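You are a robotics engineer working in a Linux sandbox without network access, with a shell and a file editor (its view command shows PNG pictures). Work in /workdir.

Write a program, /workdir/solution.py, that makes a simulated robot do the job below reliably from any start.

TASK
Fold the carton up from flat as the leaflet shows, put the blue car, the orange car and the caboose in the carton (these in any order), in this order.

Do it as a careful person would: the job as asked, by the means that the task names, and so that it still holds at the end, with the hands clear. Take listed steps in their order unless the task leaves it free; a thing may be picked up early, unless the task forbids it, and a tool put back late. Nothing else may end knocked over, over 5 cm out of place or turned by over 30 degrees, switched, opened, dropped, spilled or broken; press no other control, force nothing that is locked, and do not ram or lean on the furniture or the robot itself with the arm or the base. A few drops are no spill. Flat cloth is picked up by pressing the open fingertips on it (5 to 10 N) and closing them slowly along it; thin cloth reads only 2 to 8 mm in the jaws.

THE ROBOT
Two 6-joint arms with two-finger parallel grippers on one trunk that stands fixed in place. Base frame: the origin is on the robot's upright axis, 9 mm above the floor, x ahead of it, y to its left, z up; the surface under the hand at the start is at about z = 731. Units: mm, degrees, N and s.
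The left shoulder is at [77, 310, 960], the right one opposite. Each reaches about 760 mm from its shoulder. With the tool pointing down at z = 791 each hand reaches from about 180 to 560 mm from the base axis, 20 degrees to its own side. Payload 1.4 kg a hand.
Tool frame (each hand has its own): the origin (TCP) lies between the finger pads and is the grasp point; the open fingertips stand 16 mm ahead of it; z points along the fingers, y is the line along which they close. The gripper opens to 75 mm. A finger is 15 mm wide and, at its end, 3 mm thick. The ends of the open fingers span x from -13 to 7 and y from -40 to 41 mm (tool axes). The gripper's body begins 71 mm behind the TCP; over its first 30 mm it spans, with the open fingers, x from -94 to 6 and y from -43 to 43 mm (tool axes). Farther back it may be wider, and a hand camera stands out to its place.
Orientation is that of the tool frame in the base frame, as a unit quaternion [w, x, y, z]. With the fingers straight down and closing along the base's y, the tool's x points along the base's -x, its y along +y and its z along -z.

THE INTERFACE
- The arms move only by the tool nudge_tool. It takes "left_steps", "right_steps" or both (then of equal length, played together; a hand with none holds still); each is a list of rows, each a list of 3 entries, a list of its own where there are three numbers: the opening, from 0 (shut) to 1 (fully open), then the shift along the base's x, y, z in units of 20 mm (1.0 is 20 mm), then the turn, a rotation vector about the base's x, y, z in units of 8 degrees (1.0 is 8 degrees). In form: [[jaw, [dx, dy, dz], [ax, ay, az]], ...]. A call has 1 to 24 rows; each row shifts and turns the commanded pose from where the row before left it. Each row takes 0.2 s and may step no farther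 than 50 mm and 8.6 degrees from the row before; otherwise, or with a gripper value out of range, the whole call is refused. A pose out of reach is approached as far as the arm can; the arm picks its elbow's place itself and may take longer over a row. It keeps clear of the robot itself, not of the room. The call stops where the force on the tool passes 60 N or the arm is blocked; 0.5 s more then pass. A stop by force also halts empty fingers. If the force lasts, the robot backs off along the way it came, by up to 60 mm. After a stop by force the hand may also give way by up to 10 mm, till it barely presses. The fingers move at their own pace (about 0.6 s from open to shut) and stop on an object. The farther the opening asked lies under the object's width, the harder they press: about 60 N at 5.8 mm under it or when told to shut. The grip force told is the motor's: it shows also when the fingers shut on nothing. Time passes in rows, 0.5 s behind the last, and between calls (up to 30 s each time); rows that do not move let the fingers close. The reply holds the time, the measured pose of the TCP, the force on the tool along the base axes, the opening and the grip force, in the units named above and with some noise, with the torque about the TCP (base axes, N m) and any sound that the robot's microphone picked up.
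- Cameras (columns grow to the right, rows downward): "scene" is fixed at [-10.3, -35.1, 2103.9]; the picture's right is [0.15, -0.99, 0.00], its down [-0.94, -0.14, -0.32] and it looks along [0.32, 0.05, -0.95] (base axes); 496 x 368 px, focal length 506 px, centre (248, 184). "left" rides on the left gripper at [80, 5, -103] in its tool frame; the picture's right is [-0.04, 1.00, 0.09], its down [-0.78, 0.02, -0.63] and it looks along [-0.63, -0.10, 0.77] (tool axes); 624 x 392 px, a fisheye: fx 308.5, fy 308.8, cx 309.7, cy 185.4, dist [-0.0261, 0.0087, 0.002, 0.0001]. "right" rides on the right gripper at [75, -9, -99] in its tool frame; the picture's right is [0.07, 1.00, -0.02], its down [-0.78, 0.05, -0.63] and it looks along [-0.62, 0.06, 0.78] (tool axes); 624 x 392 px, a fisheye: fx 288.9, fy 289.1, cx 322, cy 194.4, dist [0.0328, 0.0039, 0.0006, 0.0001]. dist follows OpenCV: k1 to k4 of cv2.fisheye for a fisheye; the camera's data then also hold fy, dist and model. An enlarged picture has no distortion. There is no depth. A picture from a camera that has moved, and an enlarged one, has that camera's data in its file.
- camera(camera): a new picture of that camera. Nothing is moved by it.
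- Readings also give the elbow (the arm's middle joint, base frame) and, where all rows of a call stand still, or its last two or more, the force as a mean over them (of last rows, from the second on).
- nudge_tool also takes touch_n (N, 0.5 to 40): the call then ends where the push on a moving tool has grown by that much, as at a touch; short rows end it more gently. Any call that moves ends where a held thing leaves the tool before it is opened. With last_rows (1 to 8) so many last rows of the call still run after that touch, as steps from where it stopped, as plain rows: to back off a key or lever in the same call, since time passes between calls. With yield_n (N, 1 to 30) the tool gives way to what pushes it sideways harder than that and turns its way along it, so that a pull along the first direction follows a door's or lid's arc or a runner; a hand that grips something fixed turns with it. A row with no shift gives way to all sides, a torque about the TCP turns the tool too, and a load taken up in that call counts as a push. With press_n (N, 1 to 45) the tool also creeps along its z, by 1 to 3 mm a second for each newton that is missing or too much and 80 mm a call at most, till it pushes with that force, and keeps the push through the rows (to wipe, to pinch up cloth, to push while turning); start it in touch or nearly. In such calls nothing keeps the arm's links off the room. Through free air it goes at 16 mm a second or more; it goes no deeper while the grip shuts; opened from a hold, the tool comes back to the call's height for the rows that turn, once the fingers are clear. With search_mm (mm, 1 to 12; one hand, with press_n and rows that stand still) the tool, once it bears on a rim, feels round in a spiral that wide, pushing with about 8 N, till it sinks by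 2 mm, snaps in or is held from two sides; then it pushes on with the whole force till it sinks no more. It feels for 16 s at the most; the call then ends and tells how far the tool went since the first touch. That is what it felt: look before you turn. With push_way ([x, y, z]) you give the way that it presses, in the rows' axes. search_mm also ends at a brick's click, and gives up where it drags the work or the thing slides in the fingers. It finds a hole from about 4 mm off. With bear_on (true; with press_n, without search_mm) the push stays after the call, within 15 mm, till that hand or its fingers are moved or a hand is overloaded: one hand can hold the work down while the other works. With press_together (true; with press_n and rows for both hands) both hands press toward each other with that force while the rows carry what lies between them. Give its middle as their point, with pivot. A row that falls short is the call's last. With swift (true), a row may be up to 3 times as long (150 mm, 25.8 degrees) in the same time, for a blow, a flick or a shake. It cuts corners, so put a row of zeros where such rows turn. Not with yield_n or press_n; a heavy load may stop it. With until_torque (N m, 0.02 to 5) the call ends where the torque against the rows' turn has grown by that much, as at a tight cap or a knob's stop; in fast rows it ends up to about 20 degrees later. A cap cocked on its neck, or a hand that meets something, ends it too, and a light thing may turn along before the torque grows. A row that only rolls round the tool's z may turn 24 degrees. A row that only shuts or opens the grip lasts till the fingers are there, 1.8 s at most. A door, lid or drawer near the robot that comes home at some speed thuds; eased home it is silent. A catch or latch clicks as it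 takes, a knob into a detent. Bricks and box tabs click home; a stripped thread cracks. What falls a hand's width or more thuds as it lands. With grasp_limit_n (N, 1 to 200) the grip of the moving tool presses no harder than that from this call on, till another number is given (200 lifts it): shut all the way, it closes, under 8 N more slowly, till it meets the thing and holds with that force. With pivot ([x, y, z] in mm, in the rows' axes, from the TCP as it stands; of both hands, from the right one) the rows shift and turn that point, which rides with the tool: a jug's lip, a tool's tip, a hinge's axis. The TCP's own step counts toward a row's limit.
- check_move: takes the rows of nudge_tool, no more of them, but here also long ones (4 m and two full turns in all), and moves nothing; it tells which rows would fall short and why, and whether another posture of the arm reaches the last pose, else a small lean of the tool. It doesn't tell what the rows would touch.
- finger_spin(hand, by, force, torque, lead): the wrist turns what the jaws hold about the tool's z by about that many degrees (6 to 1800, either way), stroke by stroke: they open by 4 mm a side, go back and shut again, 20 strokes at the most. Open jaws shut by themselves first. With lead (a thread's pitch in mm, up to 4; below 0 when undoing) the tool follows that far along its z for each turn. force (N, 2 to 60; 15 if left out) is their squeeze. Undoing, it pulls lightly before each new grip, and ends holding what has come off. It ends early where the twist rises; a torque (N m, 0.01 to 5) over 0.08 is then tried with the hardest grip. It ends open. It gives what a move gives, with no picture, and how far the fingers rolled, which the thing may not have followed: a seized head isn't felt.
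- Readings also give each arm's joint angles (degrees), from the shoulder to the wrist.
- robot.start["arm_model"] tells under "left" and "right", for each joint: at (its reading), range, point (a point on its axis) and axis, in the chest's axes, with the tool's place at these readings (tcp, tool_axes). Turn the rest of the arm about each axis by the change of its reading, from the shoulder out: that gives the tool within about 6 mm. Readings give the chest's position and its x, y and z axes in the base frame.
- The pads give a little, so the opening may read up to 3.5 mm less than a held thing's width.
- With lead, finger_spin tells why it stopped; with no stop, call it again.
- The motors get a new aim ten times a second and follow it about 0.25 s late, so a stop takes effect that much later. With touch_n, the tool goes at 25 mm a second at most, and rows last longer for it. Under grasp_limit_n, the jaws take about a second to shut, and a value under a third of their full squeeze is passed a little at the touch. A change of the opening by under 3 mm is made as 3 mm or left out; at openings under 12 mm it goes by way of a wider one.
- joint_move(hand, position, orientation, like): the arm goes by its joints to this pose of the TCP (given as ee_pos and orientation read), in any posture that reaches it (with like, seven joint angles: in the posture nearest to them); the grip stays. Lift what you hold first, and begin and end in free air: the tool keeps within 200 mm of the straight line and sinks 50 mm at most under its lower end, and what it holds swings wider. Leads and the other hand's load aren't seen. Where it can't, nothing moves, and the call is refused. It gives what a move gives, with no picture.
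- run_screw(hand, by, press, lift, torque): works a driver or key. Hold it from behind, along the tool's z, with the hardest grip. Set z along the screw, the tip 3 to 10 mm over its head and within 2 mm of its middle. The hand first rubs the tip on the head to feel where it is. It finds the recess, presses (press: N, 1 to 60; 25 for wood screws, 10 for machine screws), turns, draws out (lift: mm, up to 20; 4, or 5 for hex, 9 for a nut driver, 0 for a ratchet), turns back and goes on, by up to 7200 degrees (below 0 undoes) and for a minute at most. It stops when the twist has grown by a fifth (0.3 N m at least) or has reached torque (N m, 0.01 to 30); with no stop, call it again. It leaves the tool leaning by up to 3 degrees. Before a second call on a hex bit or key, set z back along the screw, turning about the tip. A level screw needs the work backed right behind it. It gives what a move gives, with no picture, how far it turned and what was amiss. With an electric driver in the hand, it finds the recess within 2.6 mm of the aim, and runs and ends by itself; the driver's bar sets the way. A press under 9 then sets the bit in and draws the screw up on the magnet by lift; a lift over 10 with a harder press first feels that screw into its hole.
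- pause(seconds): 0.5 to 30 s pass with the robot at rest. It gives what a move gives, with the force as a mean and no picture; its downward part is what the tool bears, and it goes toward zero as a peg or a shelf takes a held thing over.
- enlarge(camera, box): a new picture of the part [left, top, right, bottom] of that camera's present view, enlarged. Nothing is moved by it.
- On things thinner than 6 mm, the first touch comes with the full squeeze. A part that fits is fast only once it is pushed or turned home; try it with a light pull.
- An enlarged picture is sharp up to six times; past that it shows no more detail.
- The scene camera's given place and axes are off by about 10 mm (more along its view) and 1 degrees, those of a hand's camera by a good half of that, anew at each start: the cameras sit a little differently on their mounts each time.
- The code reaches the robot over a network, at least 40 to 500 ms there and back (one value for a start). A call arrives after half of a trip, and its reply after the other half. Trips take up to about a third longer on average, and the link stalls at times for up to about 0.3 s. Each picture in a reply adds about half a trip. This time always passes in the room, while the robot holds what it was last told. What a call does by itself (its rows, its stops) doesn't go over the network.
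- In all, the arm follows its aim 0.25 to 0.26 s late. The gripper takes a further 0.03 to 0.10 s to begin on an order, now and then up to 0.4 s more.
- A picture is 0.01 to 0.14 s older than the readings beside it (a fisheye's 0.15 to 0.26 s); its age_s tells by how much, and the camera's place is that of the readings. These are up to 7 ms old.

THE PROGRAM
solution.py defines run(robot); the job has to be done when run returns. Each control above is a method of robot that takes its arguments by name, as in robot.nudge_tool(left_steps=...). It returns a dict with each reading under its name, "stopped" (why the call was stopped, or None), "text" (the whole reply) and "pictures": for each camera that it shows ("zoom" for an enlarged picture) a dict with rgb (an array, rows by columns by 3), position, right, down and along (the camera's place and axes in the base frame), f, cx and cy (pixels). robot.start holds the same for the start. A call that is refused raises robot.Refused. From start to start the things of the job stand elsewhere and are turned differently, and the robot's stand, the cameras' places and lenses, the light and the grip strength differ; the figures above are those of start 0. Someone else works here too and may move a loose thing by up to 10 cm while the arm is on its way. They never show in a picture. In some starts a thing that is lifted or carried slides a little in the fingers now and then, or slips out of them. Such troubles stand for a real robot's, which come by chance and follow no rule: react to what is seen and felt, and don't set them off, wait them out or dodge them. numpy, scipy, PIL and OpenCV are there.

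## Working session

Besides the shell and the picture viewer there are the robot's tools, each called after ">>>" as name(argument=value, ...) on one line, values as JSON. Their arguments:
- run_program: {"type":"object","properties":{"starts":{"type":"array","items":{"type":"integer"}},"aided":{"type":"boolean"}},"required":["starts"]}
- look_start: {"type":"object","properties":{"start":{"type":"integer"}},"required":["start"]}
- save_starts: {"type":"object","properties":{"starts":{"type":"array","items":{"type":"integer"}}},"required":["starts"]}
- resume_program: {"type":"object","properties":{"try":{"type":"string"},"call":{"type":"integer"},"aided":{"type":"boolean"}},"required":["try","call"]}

Start 0 reads:
time_s: 0.0
left_ee_pos: [269.6, 443.2, 971.5]
left_orientation: [-0.005, -0.004, 1.0, 0.002]
left_wrist_force: [1.0, 1.1, 0.8]
left_moment: [0.04, 0.05, 0.02]
left_gripper_width: 74.9
left_finger_force: 0.0
left_joint angles: [-29.3, 4.7, 0.0, 101.8, 74.0, 90.5, -28.8]
left_elbow: [95.9, 320.0, 1223.1]
right_ee_pos: [300.9, -144.3, 1009.7]
right_orientation: [0.001, -0.004, 1.0, 0.004]
right_wrist_force: [-0.7, -0.8, 0.2]
right_moment: [0.0, -0.02, 0.0]
right_gripper_width: 74.9
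right_finger_force: 0.1
right_joint angles: [28.5, 11.6, 0.0, 85.0, 83.1, 89.6, 28.0]
right_elbow: [123.9, -265.2, 1219.0]
chest position: [-0.1, 0.1, 960.2]
chest axes: [[1.0, -0.0001, 0.0], [0.0001, 1.0, 0.0], [0.0, 0.0, 1.0]]
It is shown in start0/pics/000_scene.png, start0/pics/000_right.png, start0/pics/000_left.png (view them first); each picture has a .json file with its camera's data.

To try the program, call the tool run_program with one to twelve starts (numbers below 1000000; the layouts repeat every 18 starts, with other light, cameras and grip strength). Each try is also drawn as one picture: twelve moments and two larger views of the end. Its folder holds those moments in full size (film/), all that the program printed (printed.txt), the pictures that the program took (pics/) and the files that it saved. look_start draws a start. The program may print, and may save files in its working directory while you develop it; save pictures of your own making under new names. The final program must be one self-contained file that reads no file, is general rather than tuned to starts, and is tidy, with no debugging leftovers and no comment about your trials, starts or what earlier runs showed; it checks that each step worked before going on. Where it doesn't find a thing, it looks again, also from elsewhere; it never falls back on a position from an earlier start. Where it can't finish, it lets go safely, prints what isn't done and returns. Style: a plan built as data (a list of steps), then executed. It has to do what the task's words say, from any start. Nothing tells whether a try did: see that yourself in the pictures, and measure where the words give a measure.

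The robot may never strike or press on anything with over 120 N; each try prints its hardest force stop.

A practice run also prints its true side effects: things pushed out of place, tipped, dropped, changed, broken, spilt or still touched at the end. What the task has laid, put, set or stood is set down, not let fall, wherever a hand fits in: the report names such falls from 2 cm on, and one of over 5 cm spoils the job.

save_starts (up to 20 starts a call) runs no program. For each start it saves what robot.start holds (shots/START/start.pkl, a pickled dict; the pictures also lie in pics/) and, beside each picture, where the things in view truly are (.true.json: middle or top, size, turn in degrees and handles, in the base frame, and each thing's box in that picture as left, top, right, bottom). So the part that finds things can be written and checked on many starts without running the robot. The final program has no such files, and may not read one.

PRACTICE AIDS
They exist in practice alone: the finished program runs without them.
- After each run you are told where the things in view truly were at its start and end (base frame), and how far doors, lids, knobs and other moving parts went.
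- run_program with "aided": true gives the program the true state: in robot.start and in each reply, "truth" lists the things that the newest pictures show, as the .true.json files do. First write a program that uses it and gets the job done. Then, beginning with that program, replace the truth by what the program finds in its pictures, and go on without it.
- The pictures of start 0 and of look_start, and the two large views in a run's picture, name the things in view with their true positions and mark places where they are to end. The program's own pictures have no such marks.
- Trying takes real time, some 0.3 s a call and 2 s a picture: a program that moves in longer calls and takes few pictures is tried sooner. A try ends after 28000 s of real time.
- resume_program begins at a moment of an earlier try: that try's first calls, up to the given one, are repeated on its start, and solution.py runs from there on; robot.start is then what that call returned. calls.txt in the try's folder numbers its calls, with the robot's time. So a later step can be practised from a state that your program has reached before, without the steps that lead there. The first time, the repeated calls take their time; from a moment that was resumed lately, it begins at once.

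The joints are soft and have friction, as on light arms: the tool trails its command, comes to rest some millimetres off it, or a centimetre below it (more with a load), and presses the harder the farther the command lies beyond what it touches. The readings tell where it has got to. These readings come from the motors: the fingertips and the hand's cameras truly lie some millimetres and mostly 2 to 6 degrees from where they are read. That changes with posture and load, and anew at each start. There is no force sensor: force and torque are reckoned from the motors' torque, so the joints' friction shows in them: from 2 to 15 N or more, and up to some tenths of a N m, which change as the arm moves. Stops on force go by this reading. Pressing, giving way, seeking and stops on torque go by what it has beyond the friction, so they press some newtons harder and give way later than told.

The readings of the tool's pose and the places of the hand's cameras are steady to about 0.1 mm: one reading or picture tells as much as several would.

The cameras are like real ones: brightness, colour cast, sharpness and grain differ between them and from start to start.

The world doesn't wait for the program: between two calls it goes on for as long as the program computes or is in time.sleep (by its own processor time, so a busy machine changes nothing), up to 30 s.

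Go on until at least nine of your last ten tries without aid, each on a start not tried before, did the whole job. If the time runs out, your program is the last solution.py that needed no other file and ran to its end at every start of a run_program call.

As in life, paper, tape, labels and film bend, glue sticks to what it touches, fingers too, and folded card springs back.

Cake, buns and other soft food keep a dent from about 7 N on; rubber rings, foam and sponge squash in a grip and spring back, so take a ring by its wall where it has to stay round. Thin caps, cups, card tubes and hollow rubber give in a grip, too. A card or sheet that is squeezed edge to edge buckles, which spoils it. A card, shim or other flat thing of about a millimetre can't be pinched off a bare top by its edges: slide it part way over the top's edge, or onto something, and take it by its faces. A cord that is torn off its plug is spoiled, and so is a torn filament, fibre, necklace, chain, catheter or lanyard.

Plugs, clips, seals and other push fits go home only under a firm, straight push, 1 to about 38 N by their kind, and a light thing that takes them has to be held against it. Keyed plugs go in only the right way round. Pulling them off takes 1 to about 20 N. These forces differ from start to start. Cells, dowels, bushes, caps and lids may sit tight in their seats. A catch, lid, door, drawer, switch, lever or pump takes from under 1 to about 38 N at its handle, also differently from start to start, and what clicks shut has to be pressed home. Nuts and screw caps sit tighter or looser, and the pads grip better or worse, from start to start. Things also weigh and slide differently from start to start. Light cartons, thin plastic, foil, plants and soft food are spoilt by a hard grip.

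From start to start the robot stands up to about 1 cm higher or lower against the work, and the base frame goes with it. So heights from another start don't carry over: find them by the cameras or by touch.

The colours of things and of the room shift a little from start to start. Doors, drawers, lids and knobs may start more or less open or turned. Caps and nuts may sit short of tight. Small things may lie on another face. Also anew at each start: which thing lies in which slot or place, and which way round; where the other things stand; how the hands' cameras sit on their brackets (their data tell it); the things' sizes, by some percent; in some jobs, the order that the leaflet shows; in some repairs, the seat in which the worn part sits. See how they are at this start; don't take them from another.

```bash
cd /workdir && ls -laR . | head -50 && cat start0/pics/*.json
```

```text
.:
total 16
drwxr-xr-x  4 agent agent 4096 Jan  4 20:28 .
drwxr-xr-x 22 root  root  4096 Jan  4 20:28 ..
drwxr-xr-x  2 agent agent 4096 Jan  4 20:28 pics
drwxr-xr-x  3 agent agent 4096 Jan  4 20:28 start0

./pics:
total 8
drwxr-xr-x 2 agent agent 4096 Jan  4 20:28 .
drwxr-xr-x 4 agent agent 4096 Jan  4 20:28 ..

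./start0:
total 12
drwxr-xr-x 3 agent agent 4096 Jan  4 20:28 .
drwxr-xr-x 4 agent agent 4096 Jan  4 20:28 ..
drwxr-xr-x 2 agent agent 4096 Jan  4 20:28 pics

./start0/pics:
total 1000
drwxr-xr-x 2 agent agent   4096 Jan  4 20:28 .
drwxr-xr-x 3 agent agent   4096 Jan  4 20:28 ..
-rw-r--r-- 1 agent agent    271 Jan  1  1970 000_left.json
-rw-r--r-- 1 agent agent 368109 Jan  1  1970 000_left.png
-rw-r--r-- 1 agent agent    271 Jan  1  1970 000_right.json
-rw-r--r-- 1 agent agent 385634 Jan  1  1970 000_right.png
-rw-r--r-- 1 agent agent    195 Jan  1  1970 000_scene.json
-rw-r--r-- 1 agent agent 244002 Jan  1  1970 000_scene.png
{"position": [190.7, 448.1, 1074.2], "right": [0.0358, 0.9957, -0.0848], "down": [0.7853, 0.0245, 0.6185], "along": [0.618, -0.0888, -0.7812], "f": 308.5, "cx": 309.7, "cy": 185.4, "fy": 308.8, "dist": [-0.0261, 0.0087, 0.002, 0.0001], "model": "fisheye", "age_s": 0.207}{"position": [226.5, -153.4, 1108.4], "right": [-0.0806, 0.9963, 0.0276], "down": [0.7763, 0.0454, 0.6286], "along": [0.6251, 0.072, -0.7772], "f": 288.9, "cx": 322.0, "cy": 194.4, "fy": 289.1, "dist": [0.0328, 0.0039, 0.0006, 0.0001], "model": "fisheye", "age_s": 0.236}{"position": [-10.3, -35.1, 2103.9], "right": [0.1466, -0.9892, 0.0], "down": [-0.9367, -0.1388, -0.3214], "along": [0.3179, 0.0471, -0.947], "f": 505.5, "cx": 248.0, "cy": 184.0, "age_s": 0.089}
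```

View /workdir/start0/pics/000_scene.png

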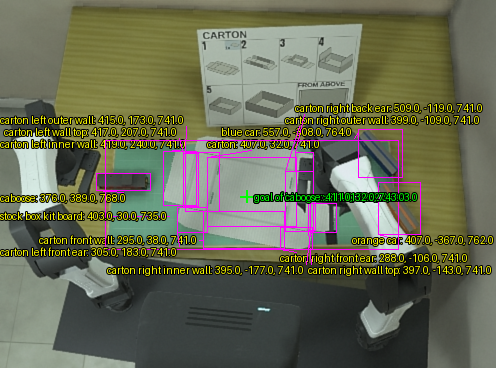

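View /workdir/start0/pics/000_right.png

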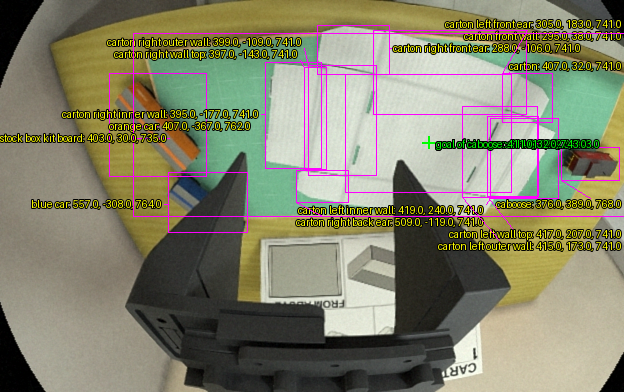

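View /workdir/start0/pics/000_left.png

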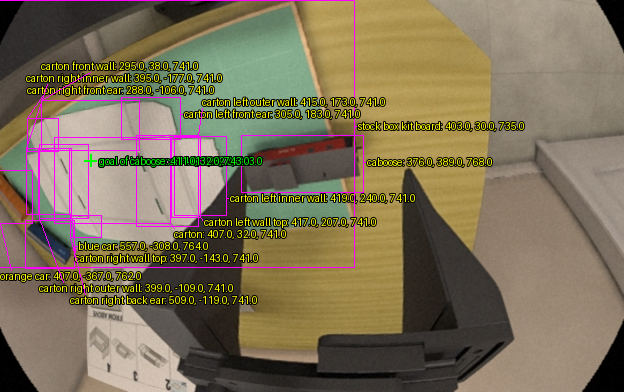

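>>> save_starts(starts=[0,1,2,3,4,5,6,7,8,9,10,11,12,13,14,15,16,17])

```text
shots/0: start.pkl, pics/000_scene.true.json, pics/000_right.true.json, pics/000_left.true.json
shots/1: start.pkl, pics/000_scene.true.json, pics/000_right.true.json, pics/000_left.true.json
shots/2: start.pkl, pics/000_scene.true.json, pics/000_right.true.json, pics/000_left.true.json
shots/3: start.pkl, pics/000_scene.true.json, pics/000_right.true.json, pics/000_left.true.json
shots/4: start.pkl, pics/000_scene.true.json, pics/000_right.true.json, pics/000_left.true.json
shots/5: start.pkl, pics/000_scene.true.json, pics/000_right.true.json, pics/000_left.true.json
shots/6: start.pkl, pics/000_scene.true.json, pics/000_right.true.json, pics/000_left.true.json
shots/7: start.pkl, pics/000_scene.true.json, pics/000_right.true.json, pics/000_left.true.json
shots/8: start.pkl, pics/000_scene.true.json, pics/000_right.true.json, pics/000_left.true.json
shots/9: start.pkl, pics/000_scene.true.json, pics/000_right.true.json, pics/000_left.true.json
shots/10: start.pkl, pics/000_scene.true.json, pics/000_right.true.json, pics/000_left.true.json
shots/11: start.pkl, pics/000_scene.true.json, pics/000_right.true.json, pics/000_left.true.json
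shots/12: start.pkl, pics/000_scene.true.json, pics/000_right.true.json, pics/000_left.true.json
shots/13: start.pkl, pics/000_scene.true.json, pics/000_right.true.json, pics/000_left.true.json
shots/14: start.pkl, pics/000_scene.true.json, pics/000_right.true.json, pics/000_left.true.json
shots/15: start.pkl, pics/000_scene.true.json, pics/000_right.true.json, pics/000_left.true.json
shots/16: start.pkl, pics/000_scene.true.json, pics/000_right.true.json, pics/000_left.true.json
shots/17: start.pkl, pics/000_scene.true.json, pics/000_right.true.json, pics/000_left.true.json
```

```bash
cd /workdir && cat > solution.py <<'EOF'
import numpy as np
from PIL import Image
def run(robot):
    print(robot.start.keys())
    print(robot.start["text"])
    print(robot.start["arm_model"])
    for i,box in enumerate([[190,15,370,135],[195,20,285,85],[270,20,365,85],[200,75,300,130],[285,75,360,130],[95,120,430,260],[150,125,260,255]]):
        r = robot.enlarge(camera="scene", box=box)
        print(r["text"])
        p = r["pictures"]["zoom"]
        print({k:v for k,v in p.items() if k!="rgb"}, p["rgb"].shape)
EOF
nproc; free -g; python3 -c "import cv2, scipy, numpy; print(cv2.__version__, scipy.__version__, numpy.__version__)"; pip list 2>/dev/null | head -60
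```

```text
2
               total        used        free      shared  buff/cache   available
Mem:               3           0           3           0           0           3
Swap:              0           0           0
4.12.0 1.16.1 2.3.5
```

>>> run_program(starts=[0], aided=true)

```text
start 0: the program ran to its end; ended at 1 s after 7 calls; force stops 0; side effects: none; picture: runs/002_start0/film.png
truly, at the start (base frame, mm): carton middle [407.0, 32.0, 741.0], turned -93.0 degrees; blue car middle [557.0, -308.0, 764.0], turned -135.0 degrees; carton inside top [411.0, 32.0, 743.0], turned -93.0 degrees; orange car middle [407.0, -367.0, 762.0], turned 41.0 degrees; caboose middle [376.0, 389.0, 768.0], turned -83.0 degrees; carton right front ear middle [288.0, -106.0, 741.0], turned to -0.0 degrees (shut 90.0, open 0.0); carton right wall top middle [397.0, -143.0, 741.0], turned to 0.0 degrees (shut 90.0, open 0.0); carton right inner wall middle [395.0, -177.0, 741.0], turned to 0.0 degrees (shut 90.0, open 0.0); carton right outer wall middle [399.0, -109.0, 741.0], turned to 0.0 degrees (shut 90.0, open 0.0); carton front wall middle [295.0, 38.0, 741.0], turned to -0.0 degrees (shut 90.0, open 0.0); carton left inner wall middle [419.0, 240.0, 741.0], turned to 0.0 degrees (shut 90.0, open 0.0); carton right back ear middle [509.0, -119.0, 741.0], turned to -0.0 degrees (shut 90.0, open 0.0); stock box kit board middle [403.0, 30.0, 735.0], turned -82.0 degrees; carton left front ear middle [305.0, 183.0, 741.0], turned to -0.0 degrees (shut 90.0, open 0.0); carton left wall top middle [417.0, 207.0, 741.0], turned to -0.0 degrees (shut 90.0, open 0.0); carton left outer wall middle [415.0, 173.0, 741.0], turned to 0.0 degrees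 (shut 90.0, open 0.0)
truly, at the end (base frame, mm): carton middle [407.0, 32.0, 741.0], turned -93.0 degrees; blue car middle [557.0, -308.0, 764.0], turned -135.0 degrees; carton inside top [411.0, 32.0, 743.0], turned -93.0 degrees; orange car middle [407.0, -367.0, 762.0], turned 41.0 degrees; caboose middle [376.0, 389.0, 768.0], turned -83.0 degrees; carton right front ear middle [288.0, -106.0, 741.0], turned to -0.0 degrees (shut 90.0, open 0.0); carton right wall top middle [397.0, -143.0, 741.0], turned to 0.0 degrees (shut 90.0, open 0.0); carton right inner wall middle [395.0, -177.0, 741.0], turned to 0.0 degrees (shut 90.0, open 0.0); carton right outer wall middle [399.0, -109.0, 741.0], turned to 0.0 degrees (shut 90.0, open 0.0); carton front wall middle [295.0, 38.0, 741.0], turned to -0.0 degrees (shut 90.0, open 0.0); carton left inner wall middle [419.0, 240.0, 741.0], turned to 0.0 degrees (shut 90.0, open 0.0); carton right back ear middle [509.0, -119.0, 741.0], turned to -0.0 degrees (shut 90.0, open 0.0); stock box kit board middle [403.0, 30.0, 735.0], turned -82.0 degrees; carton left front ear middle [305.0, 183.0, 741.0], turned to -0.0 degrees (shut 90.0, open 0.0); carton left wall top middle [417.0, 207.0, 741.0], turned to -0.0 degrees (shut 90.0, open 0.0); carton left outer wall middle [415.0, 173.0, 741.0], turned to 0.0 degrees (shut 90.0, open 0.0)
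truly, parts that move: carton right front ear turns from 90 (shut) to 0 (open) degrees: -0 at the start, -0 to -0 on the way, -0 at the end; carton right wall top turns from 90 (shut) to 0 (open) degrees: 0 at the start, 0 to 0 on the way, 0 at the end; carton right inner wall turns from 90 (shut) to 0 (open) degrees: 0 at the start, 0 to 0 on the way, 0 at the end; carton right outer wall turns from 90 (shut) to 0 (open) degrees: 0 at the start, 0 to 0 on the way, 0 at the end; carton front wall turns from 90 (shut) to 0 (open) degrees: -0 at the start, -0 to -0 on the way, -0 at the end; carton left inner wall turns from 90 (shut) to 0 (open) degrees: 0 at the start, 0 to 0 on the way, 0 at the end; carton right back ear turns from 90 (shut) to 0 (open) degrees: -0 at the start, -0 to -0 on the way, -0 at the end; carton left front ear turns from 90 (shut) to 0 (open) degrees: -0 at the start, -0 to -0 on the way, -0 at the end
 258.6], [344.2, -145.5, 290.1], [379.3, -126.4, 216.3], [344.7, -145.0, 180.8]], 'axis': [[0.0, 0.0, 1.0], [-0.4776, 0.8786, 0.0], [0.0, 0.0, 0.0], [-0.4776, 0.8786, 0.0], [-0.4776, 0.8786, 0.0], [-0.8786, -0.4776, -0.0059], [0.0019, 0.0089, -1.0]], 'slides': [False, False, False, False, False, False, False], 'tcp': [300.9, -144.2, 49.7], 'tool_axes': [[-1.0, -0.0086, -0.002], [-0.0086, 0.9999, 0.0089], [0.0019, 0.0089, -1.0]]}}
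2.76 times; it has an f, cx and cy of its own
{'position': array([ -10.3,  -35.1, 2103.9]), 'right': array([ 0.1466, -0.9892,  0.    ]), 'down': array([-0.9367, -0.1388, -0.3214]), 'along': array([ 0.3179,  0.0471, -0.947 ]), 'f': 1393.0, 'cx': 159.8, 'cy': 484.4, 'age_s': 0.073} (368, 496, 3)
5.51 times; it has an f, cx and cy of its own
{'position': array([ -10.3,  -35.1, 2103.9]), 'right': array([ 0.1466, -0.9892,  0.    ]), 'down': array([-0.9367, -0.1388, -0.3214]), 'along': array([ 0.3179,  0.0471, -0.947 ]), 'f': 2786.1, 'cx': 292.1, 'cy': 908.7, 'age_s': 0.116} (368, 496, 3)
5.22 times; it has an f, cx and cy of its own
{'position': array([ -10.3,  -35.1, 2103.9]), 'right': array([ 0.1466, -0.9892,  0.    ]), 'down': array([-0.9367, -0.1388, -0.3214]), 'along': array([ 0.3179,  0.0471, -0.947 ]), 'f': 2639.4, 'cx': -114.9, 'cy': 870.6, 'age_s': 0.092} (368, 496, 3)
4.96 times; it has an f, cx and cy of its own
{'position': array([ -10.3,  -35.1, 2103.9]), 'right': array([ 0.1466, -0.9892,  0.    ]), 'down': array([-0.9367, -0.1388, -0.3214]), 'along': array([ 0.3179,  0.0471, -0.947 ]), 'f': 2507.5, 'cx': 238.1, 'cy': 588.2, 'age_s': 0.069} (368, 496, 3)
6.61 times; it has an f, cx and cy of its own
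{'position': array([ -10.3,  -35.1, 2103.9]), 'right': array([ 0.1466, -0.9892,  0.    ]), 'down': array([-0.9367, -0.1388, -0.3214]), 'along': array([ 0.3179,  0.0471, -0.947 ]), 'f': 3343.3, 'cx': -244.7, 'cy': 723.0, 'age_s': 0.112} (368, 496, 3)
1.48 times; it has an f, cx and cy of its own
{'position': array([ -10.3,  -35.1, 2103.9]), 'right': array([ 0.1466, -0.9892,  0.    ]), 'down': array([-0.9367, -0.1388, -0.3214]), 'along': array([ 0.3179,  0.0471, -0.947 ]), 'f': 748.5, 'cx': 226.5, 'cy': 175.1, 'age_s': 0.068} (368, 496, 3)
2.83 times; it has an f, cx and cy of its own
{'position': array([ -10.3,  -35.1, 2103.9]), 'right': array([ 0.1466, -0.9892,  0.    ]), 'down': array([-0.9367, -0.1388, -0.3214]), 'along': array([ 0.3179,  0.0471, -0.947 ]), 'f': 1431.1, 'cx': 369.7, 'cy': 167.0, 'age_s': 0.112} (368, 496, 3)
```

```bash
cd /workdir && ls -R runs/002_start0; cat runs/002_start0/printed.txt | head -60; cat shots/0/pics/000_scene.true.json
```

```text
runs/002_start0:
calls.txt
film
film.png
pics
printed.txt
solution.py

runs/002_start0/film:
00_0s.png
01_0s.png
02_0s.png
03_0s.png
04_0s.png
05_0s.png
06_1s.png
07_1s.png
08_1s.png
09_1s.png
10_1s.png
11_1s.png

runs/002_start0/pics:
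000_left.json
000_left.png
000_right.json
000_right.png
000_scene.json
000_scene.png
001_zoom.json
001_zoom.png
002_zoom.json
002_zoom.png
003_zoom.json
003_zoom.png
004_zoom.json
004_zoom.png
005_zoom.json
005_zoom.png
006_zoom.json
006_zoom.png
007_zoom.json
007_zoom.png
dict_keys(['stopped', 'text', 'time_s', 'left_ee_pos', 'left_orientation', 'left_wrist_force', 'left_moment', 'left_gripper_width', 'left_finger_force', 'left_joint angles', 'left_elbow', 'right_ee_pos', 'right_orientation', 'right_wrist_force', 'right_moment', 'right_gripper_width', 'right_finger_force', 'right_joint angles', 'right_elbow', 'chest position', 'chest axes', 'truth', 'pictures', 'arm_model'])
time_s: 0.0
left_ee_pos: [269.6, 443.2, 971.5]
left_orientation: [-0.005, -0.004, 1.0, 0.002]
left_wrist_force: [1.0, 1.1, 0.8]
left_moment: [0.04, 0.05, 0.02]
left_gripper_width: 74.9
left_finger_force: 0.0
left_joint angles: [-29.3, 4.7, 0.0, 101.8, 74.0, 90.5, -28.8]
left_elbow: [95.9, 320.0, 1223.1]
right_ee_pos: [300.9, -144.3, 1009.7]
right_orientation: [0.001, -0.004, 1.0, 0.004]
right_wrist_force: [-0.7, -0.8, 0.2]
right_moment: [0.0, -0.02, 0.0]
right_gripper_width: 74.9
right_finger_force: 0.1
right_joint angles: [28.5, 11.6, 0.0, 85.0, 83.1, 89.6, 28.0]
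right_elbow: [123.9, -265.2, 1219.0]
chest position: [-0.1, 0.1, 960.2]
chest axes: [[1.0, -0.0001, 0.0], [0.0001, 1.0, 0.0], [0.0, 0.0, 1.0]]
{'left': {'at': [-29.28, 4.66, 0.0, 101.82, 73.98, 90.47, -28.76], 'range': [[-148.0, 173.0], [-88.0, 118.0], [0.0, 0.0], [2.0, 175.0], [-88.0, 88.0], [2.0, 178.0], [-118.0, 118.0]], 'point': [[60.0, 300.0, -40.9], [77.5, 309.8, 0.0], [77.5, 309.8, 0.0], [96.1, 320.2, 263.1], [315.9, 443.5, 251.2], [349.9, 462.5, 176.9], [315.0, 443.3, 141.9]], 'axis': [[0.0, 0.0, -1.0], [-0.489, 0.8723, 0.0], [0.0, 0.0, 0.0], [-0.489, 0.8723, 0.0], [-0.489, 0.8723, 0.0], [0.8722, 0.489, -0.0078], [0.0109, -0.0034, 0.9999]], 'slides': [False, False, False, False, False, False, False], 'tcp': [269.6, 443.4, 11.4], 'tool_axes': [[-0.9999, -0.0091, 0.0108], [-0.0091, 1.0, 0.0035], [-0.0109, 0.0034, -0.9999]]}, 'right': {'at': [28.53, 11.63, 0.0, 84.96, 83.07, 89.6, 28.03], 'range': [[-148.0, 173.0], [-88.0, 118.0], [0.0, 0.0], [2.0, 175.0], [-88.0, 88.0], [2.0, 178.0], [-118.0, 118.0]], 'point': [[60.0, -300.0, -40.9], [77.6, -290.4, 0.0], [77.6, -290.4, 0.0], [124.3, -265.0, 258.6], [344.2, -145.5, 290.1], [379.3, -126.4, 216.3], [344.7, -145.0, 180.8]], 'axis': [[0.0, 0.0, 1.0], [-0.4776, 0.8786, 0.0], [0.0, 0.0, 0.0], [-0.4776, 0.8786, 0.0], [-0.4776, 0.8786, 0.0], [-0.8786, -0.4776, -0.0059], [0.0019, 0.0089, -1.0]], 'slides': [False, False, False, False, False, False, False], 'tcp': [300.9, -144.2, 49.7], 'tool_axes': [[-1.0, -0.0086, -0.002], [-0.0086, 0.9999, 0.0089], [0.0019, 0.0089, -1.0]]}}
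2.76 times; it has an f, cx and cy of its own
{'position': array([ -10.3,  -35.1, 2103.9]), 'right': array([ 0.1466, -0.9892,  0.    ]), 'down': array([-0.9367, -0.1388, -0.3214]), 'along': array([ 0.3179,  0.0471, -0.947 ]), 'f': 1393.0, 'cx': 159.8, 'cy': 484.4, 'age_s': 0.073} (368, 496, 3)
5.51 times; it has an f, cx and cy of its own
{'position': array([ -10.3,  -35.1, 2103.9]), 'right': array([ 0.1466, -0.9892,  0.    ]), 'down': array([-0.9367, -0.1388, -0.3214]), 'along': array([ 0.3179,  0.0471, -0.947 ]), 'f': 2786.1, 'cx': 292.1, 'cy': 908.7, 'age_s': 0.116} (368, 496, 3)
5.22 times; it has an f, cx and cy of its own
{'position': array([ -10.3,  -35.1, 2103.9]), 'right': array([ 0.1466, -0.9892,  0.    ]), 'down': array([-0.9367, -0.1388, -0.3214]), 'along': array([ 0.3179,  0.0471, -0.947 ]), 'f': 2639.4, 'cx': -114.9, 'cy': 870.6, 'age_s': 0.092} (368, 496, 3)
4.96 times; it has an f, cx and cy of its own
{'position': array([ -10.3,  -35.1, 2103.9]), 'right': array([ 0.1466, -0.9892,  0.    ]), 'down': array([-0.9367, -0.1388, -0.3214]), 'along': array([ 0.3179,  0.0471, -0.947 ]), 'f': 2507.5, 'cx': 238.1, 'cy': 588.2, 'age_s': 0.069} (368, 496, 3)
6.61 times; it has an f, cx and cy of its own
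{'position': array([ -10.3,  -35.1, 2103.9]), 'right': array([ 0.1466, -0.9892,  0.    ]), 'down': array([-0.9367, -0.1388, -0.3214]), 'along': array([ 0.3179,  0.0471, -0.947 ]), 'f': 3343.3, 'cx': -244.7, 'cy': 723.0, 'age_s': 0.112} (368, 496, 3)
1.48 times; it has an f, cx and cy of its own
{'position': array([ -10.3,  -35.1, 2103.9]), 'right': array([ 0.1466, -0.9892,  0.    ]), 'down': array([-0.9367, -0.1388, -0.3214]), 'along': array([ 0.3179,  0.0471, -0.947 ]), 'f': 748.5, 'cx': 226.5, 'cy': 175.1, 'age_s': 0.068} (368, 496, 3)
2.83 times; it has an f, cx and cy of its own
{'position': array([ -10.3,  -35.1, 2103.9]), 'right': array([ 0.1466, -0.9892,  0.    ]), 'down': array([-0.9367, -0.1388, -0.3214]), 'along': array([ 0.3179,  0.0471, -0.947 ]), 'f': 1431.1, 'cx': 369.7, 'cy': 167.0, 'age_s': 0.112} (368, 496, 3)
{"time_s": 0.0, "things": [{"name": "carton", "centre": [407.0, 32.0, 741.0], "size": [221.0, 163.0, 3.0], "yaw": -93.0, "tilt": 0, "foot_top_z": [740.0, 743.0], "box": [207, 157, 296, 226]}, {"name": "blue car", "centre": [557.0, -308.0, 764.0], "size": [152.0, 36.0, 44.0], "yaw": -135.0, "tilt": 0, "foot_top_z": [742.0, 786.0], "box": [358, 129, 402, 177]}, {"name": "carton inside", "top": [411.0, 32.0, 743.0], "size": [177.0, 136.0], "yaw": -93.0}, {"name": "orange car", "centre": [407.0, -367.0, 762.0], "size": [152.0, 36.0, 46.0], "yaw": 41.0, "tilt": 5, "foot_top_z": [732.0, 792.0], "box": [378, 182, 420, 234]}, {"name": "caboose", "centre": [376.0, 389.0, 768.0], "size": [147.0, 39.0, 51.0], "yaw": -83.0, "tilt": 0, "foot_top_z": [743.0, 794.0], "box": [96, 173, 150, 190]}, {"name": "carton right front ear", "centre": [288.0, -106.0, 741.0], "handles": [[290.0, -139.0, 741.0]], "moves": "turns", "axis": [-1.0, 0.06, 0.0], "pivot": [288.0, -69.0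, 741.0], "now": -0.0, "shut_open": [90.0, 0.0], "box": [280, 227, 312, 249]}, {"name": "carton right wall top", "centre": [397.0, -143.0, 741.0], "moves": "turns", "axis": [-1.0, 0.06, 0.0], "pivot": [397.0, -140.0, 741.0], "now": 0.0, "shut_open": [90.0, 0.0], "box": [308, 200, 315, 230]}, {"name": "carton right inner wall", "centre": [395.0, -177.0, 741.0], "handles": [[393.0, -199.0, 741.0]], "moves": "turns", "axis": [-1.0, 0.06, 0.0], "pivot": [397.0, -146.0, 741.0], "now": 0.0, "shut_open": [90.0, 0.0], "box": [310, 203, 336, 232]}, {"name": "carton right outer wall", "centre": [399.0, -109.0, 741.0], "moves": "turns", "axis": [-1.0, 0.06, 0.0], "pivot": [401.0, -79.0, 741.0], "now": 0.0, "shut_open": [90.0, 0.0], "box": [285, 171, 313, 231]}, {"name": "carton front wall", "centre": [295.0, 38.0, 741.0], "moves": "turns", "axis": [0.06, 1.0, 0.0], "pivot": [326.0, 37.0, 741.0], "now": -0.0, "shut_open": [90.0, 0.0], "box": [203, 211, 284, 248]}, {"name": "carton left inner wall", "centre": [419.0, 240.0, 741.0], "handles": [[421.0, 262.0, 741.0]], "moves": "turns", "axis": [1.0, -0.06, 0.0], "pivot": [417.0, 210.0, 741.0], "now": 0.0, "shut_open": [90.0, 0.0], "box": [163, 151, 196, 205]}, {"name": "carton right back ear", "centre": [509.0, -119.0, 741.0], "handles": [[503.0, -151.0, 741.0]], "moves": "turns", "axis": [-1.0, 0.06, 0.0], "pivot": [513.0, -82.0, 741.0], "now": -0.0, "shut_open": [90.0, 0.0], "box": [295, 152, 313, 171]}, {"name": "stock box kit board", "centre": [403.0, 30.0, 735.0], "size": [800.0, 310.0, 9.0], "yaw": -82.0, "tilt": 0, "foot_top_z": [731.0, 740.0], "box": [105, 140, 398, 249]}, {"name": "carton left front ear", "centre": [305.0, 183.0, 741.0], "handles": [[311.0, 215.0, 741.0]], "moves": "turns", "axis": [1.0, -0.06, 0.0], "pivot":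 [301.0, 146.0, 741.0], "now": -0.0, "shut_open": [90.0, 0.0], "box": [177, 207, 207, 232]}, {"name": "carton left wall top", "centre": [417.0, 207.0, 741.0], "moves": "turns", "axis": [1.0, -0.06, 0.0], "pivot": [417.0, 203.0, 741.0], "now": -0.0, "shut_open": [90.0, 0.0], "box": [183, 153, 198, 206]}, {"name": "carton left outer wall", "centre": [415.0, 173.0, 741.0], "moves": "turns", "axis": [1.0, -0.06, 0.0], "pivot": [413.0, 142.0, 741.0], "now": 0.0, "shut_open": [90.0, 0.0], "box": [185, 152, 219, 211]}]}
```

```bash
cd /workdir && mkdir -p tools tmp && cat > tools/mont.py <<'EOF'
import sys
from PIL import Image, ImageDraw
def mont(files,out,cols=2,scale=1.0,label=True):
    ims=[Image.open(f).convert('RGB') for f in files]
    w=int(max(i.width for i in ims)*scale);h=int(max(i.height for i in ims)*scale)
    rows=(len(ims)+cols-1)//cols
    M=Image.new('RGB',(w*cols,h*rows))
    for k,i in enumerate(ims):
        i=i.resize((int(i.width*scale),int(i.height*scale)),Image.LANCZOS)
        if label: ImageDraw.Draw(i).text((3,3),'/'.join(files[k].split('/')[-3:]),fill=(255,255,0))
        M.paste(i,((k%cols)*w,(k//cols)*h))
    M.save(out)
if __name__=='__main__':
    mont(sys.argv[4:],sys.argv[1],int(sys.argv[2]),float(sys.argv[3]))
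EOF
python3 tools/mont.py tmp/a.png 2 1.6 runs/002_start0/pics/00[2-5]_zoom.png; python3 tools/mont.py tmp/b.png 2 1.6 runs/002_start0/pics/00[167]_zoom.png; python3 tools/mont.py tmp/c.png 4 1 shots/{0,1,2,3,4,5,6,7,8,9,10,11}/pics/000_scene.png
```

```text
(no output)
```

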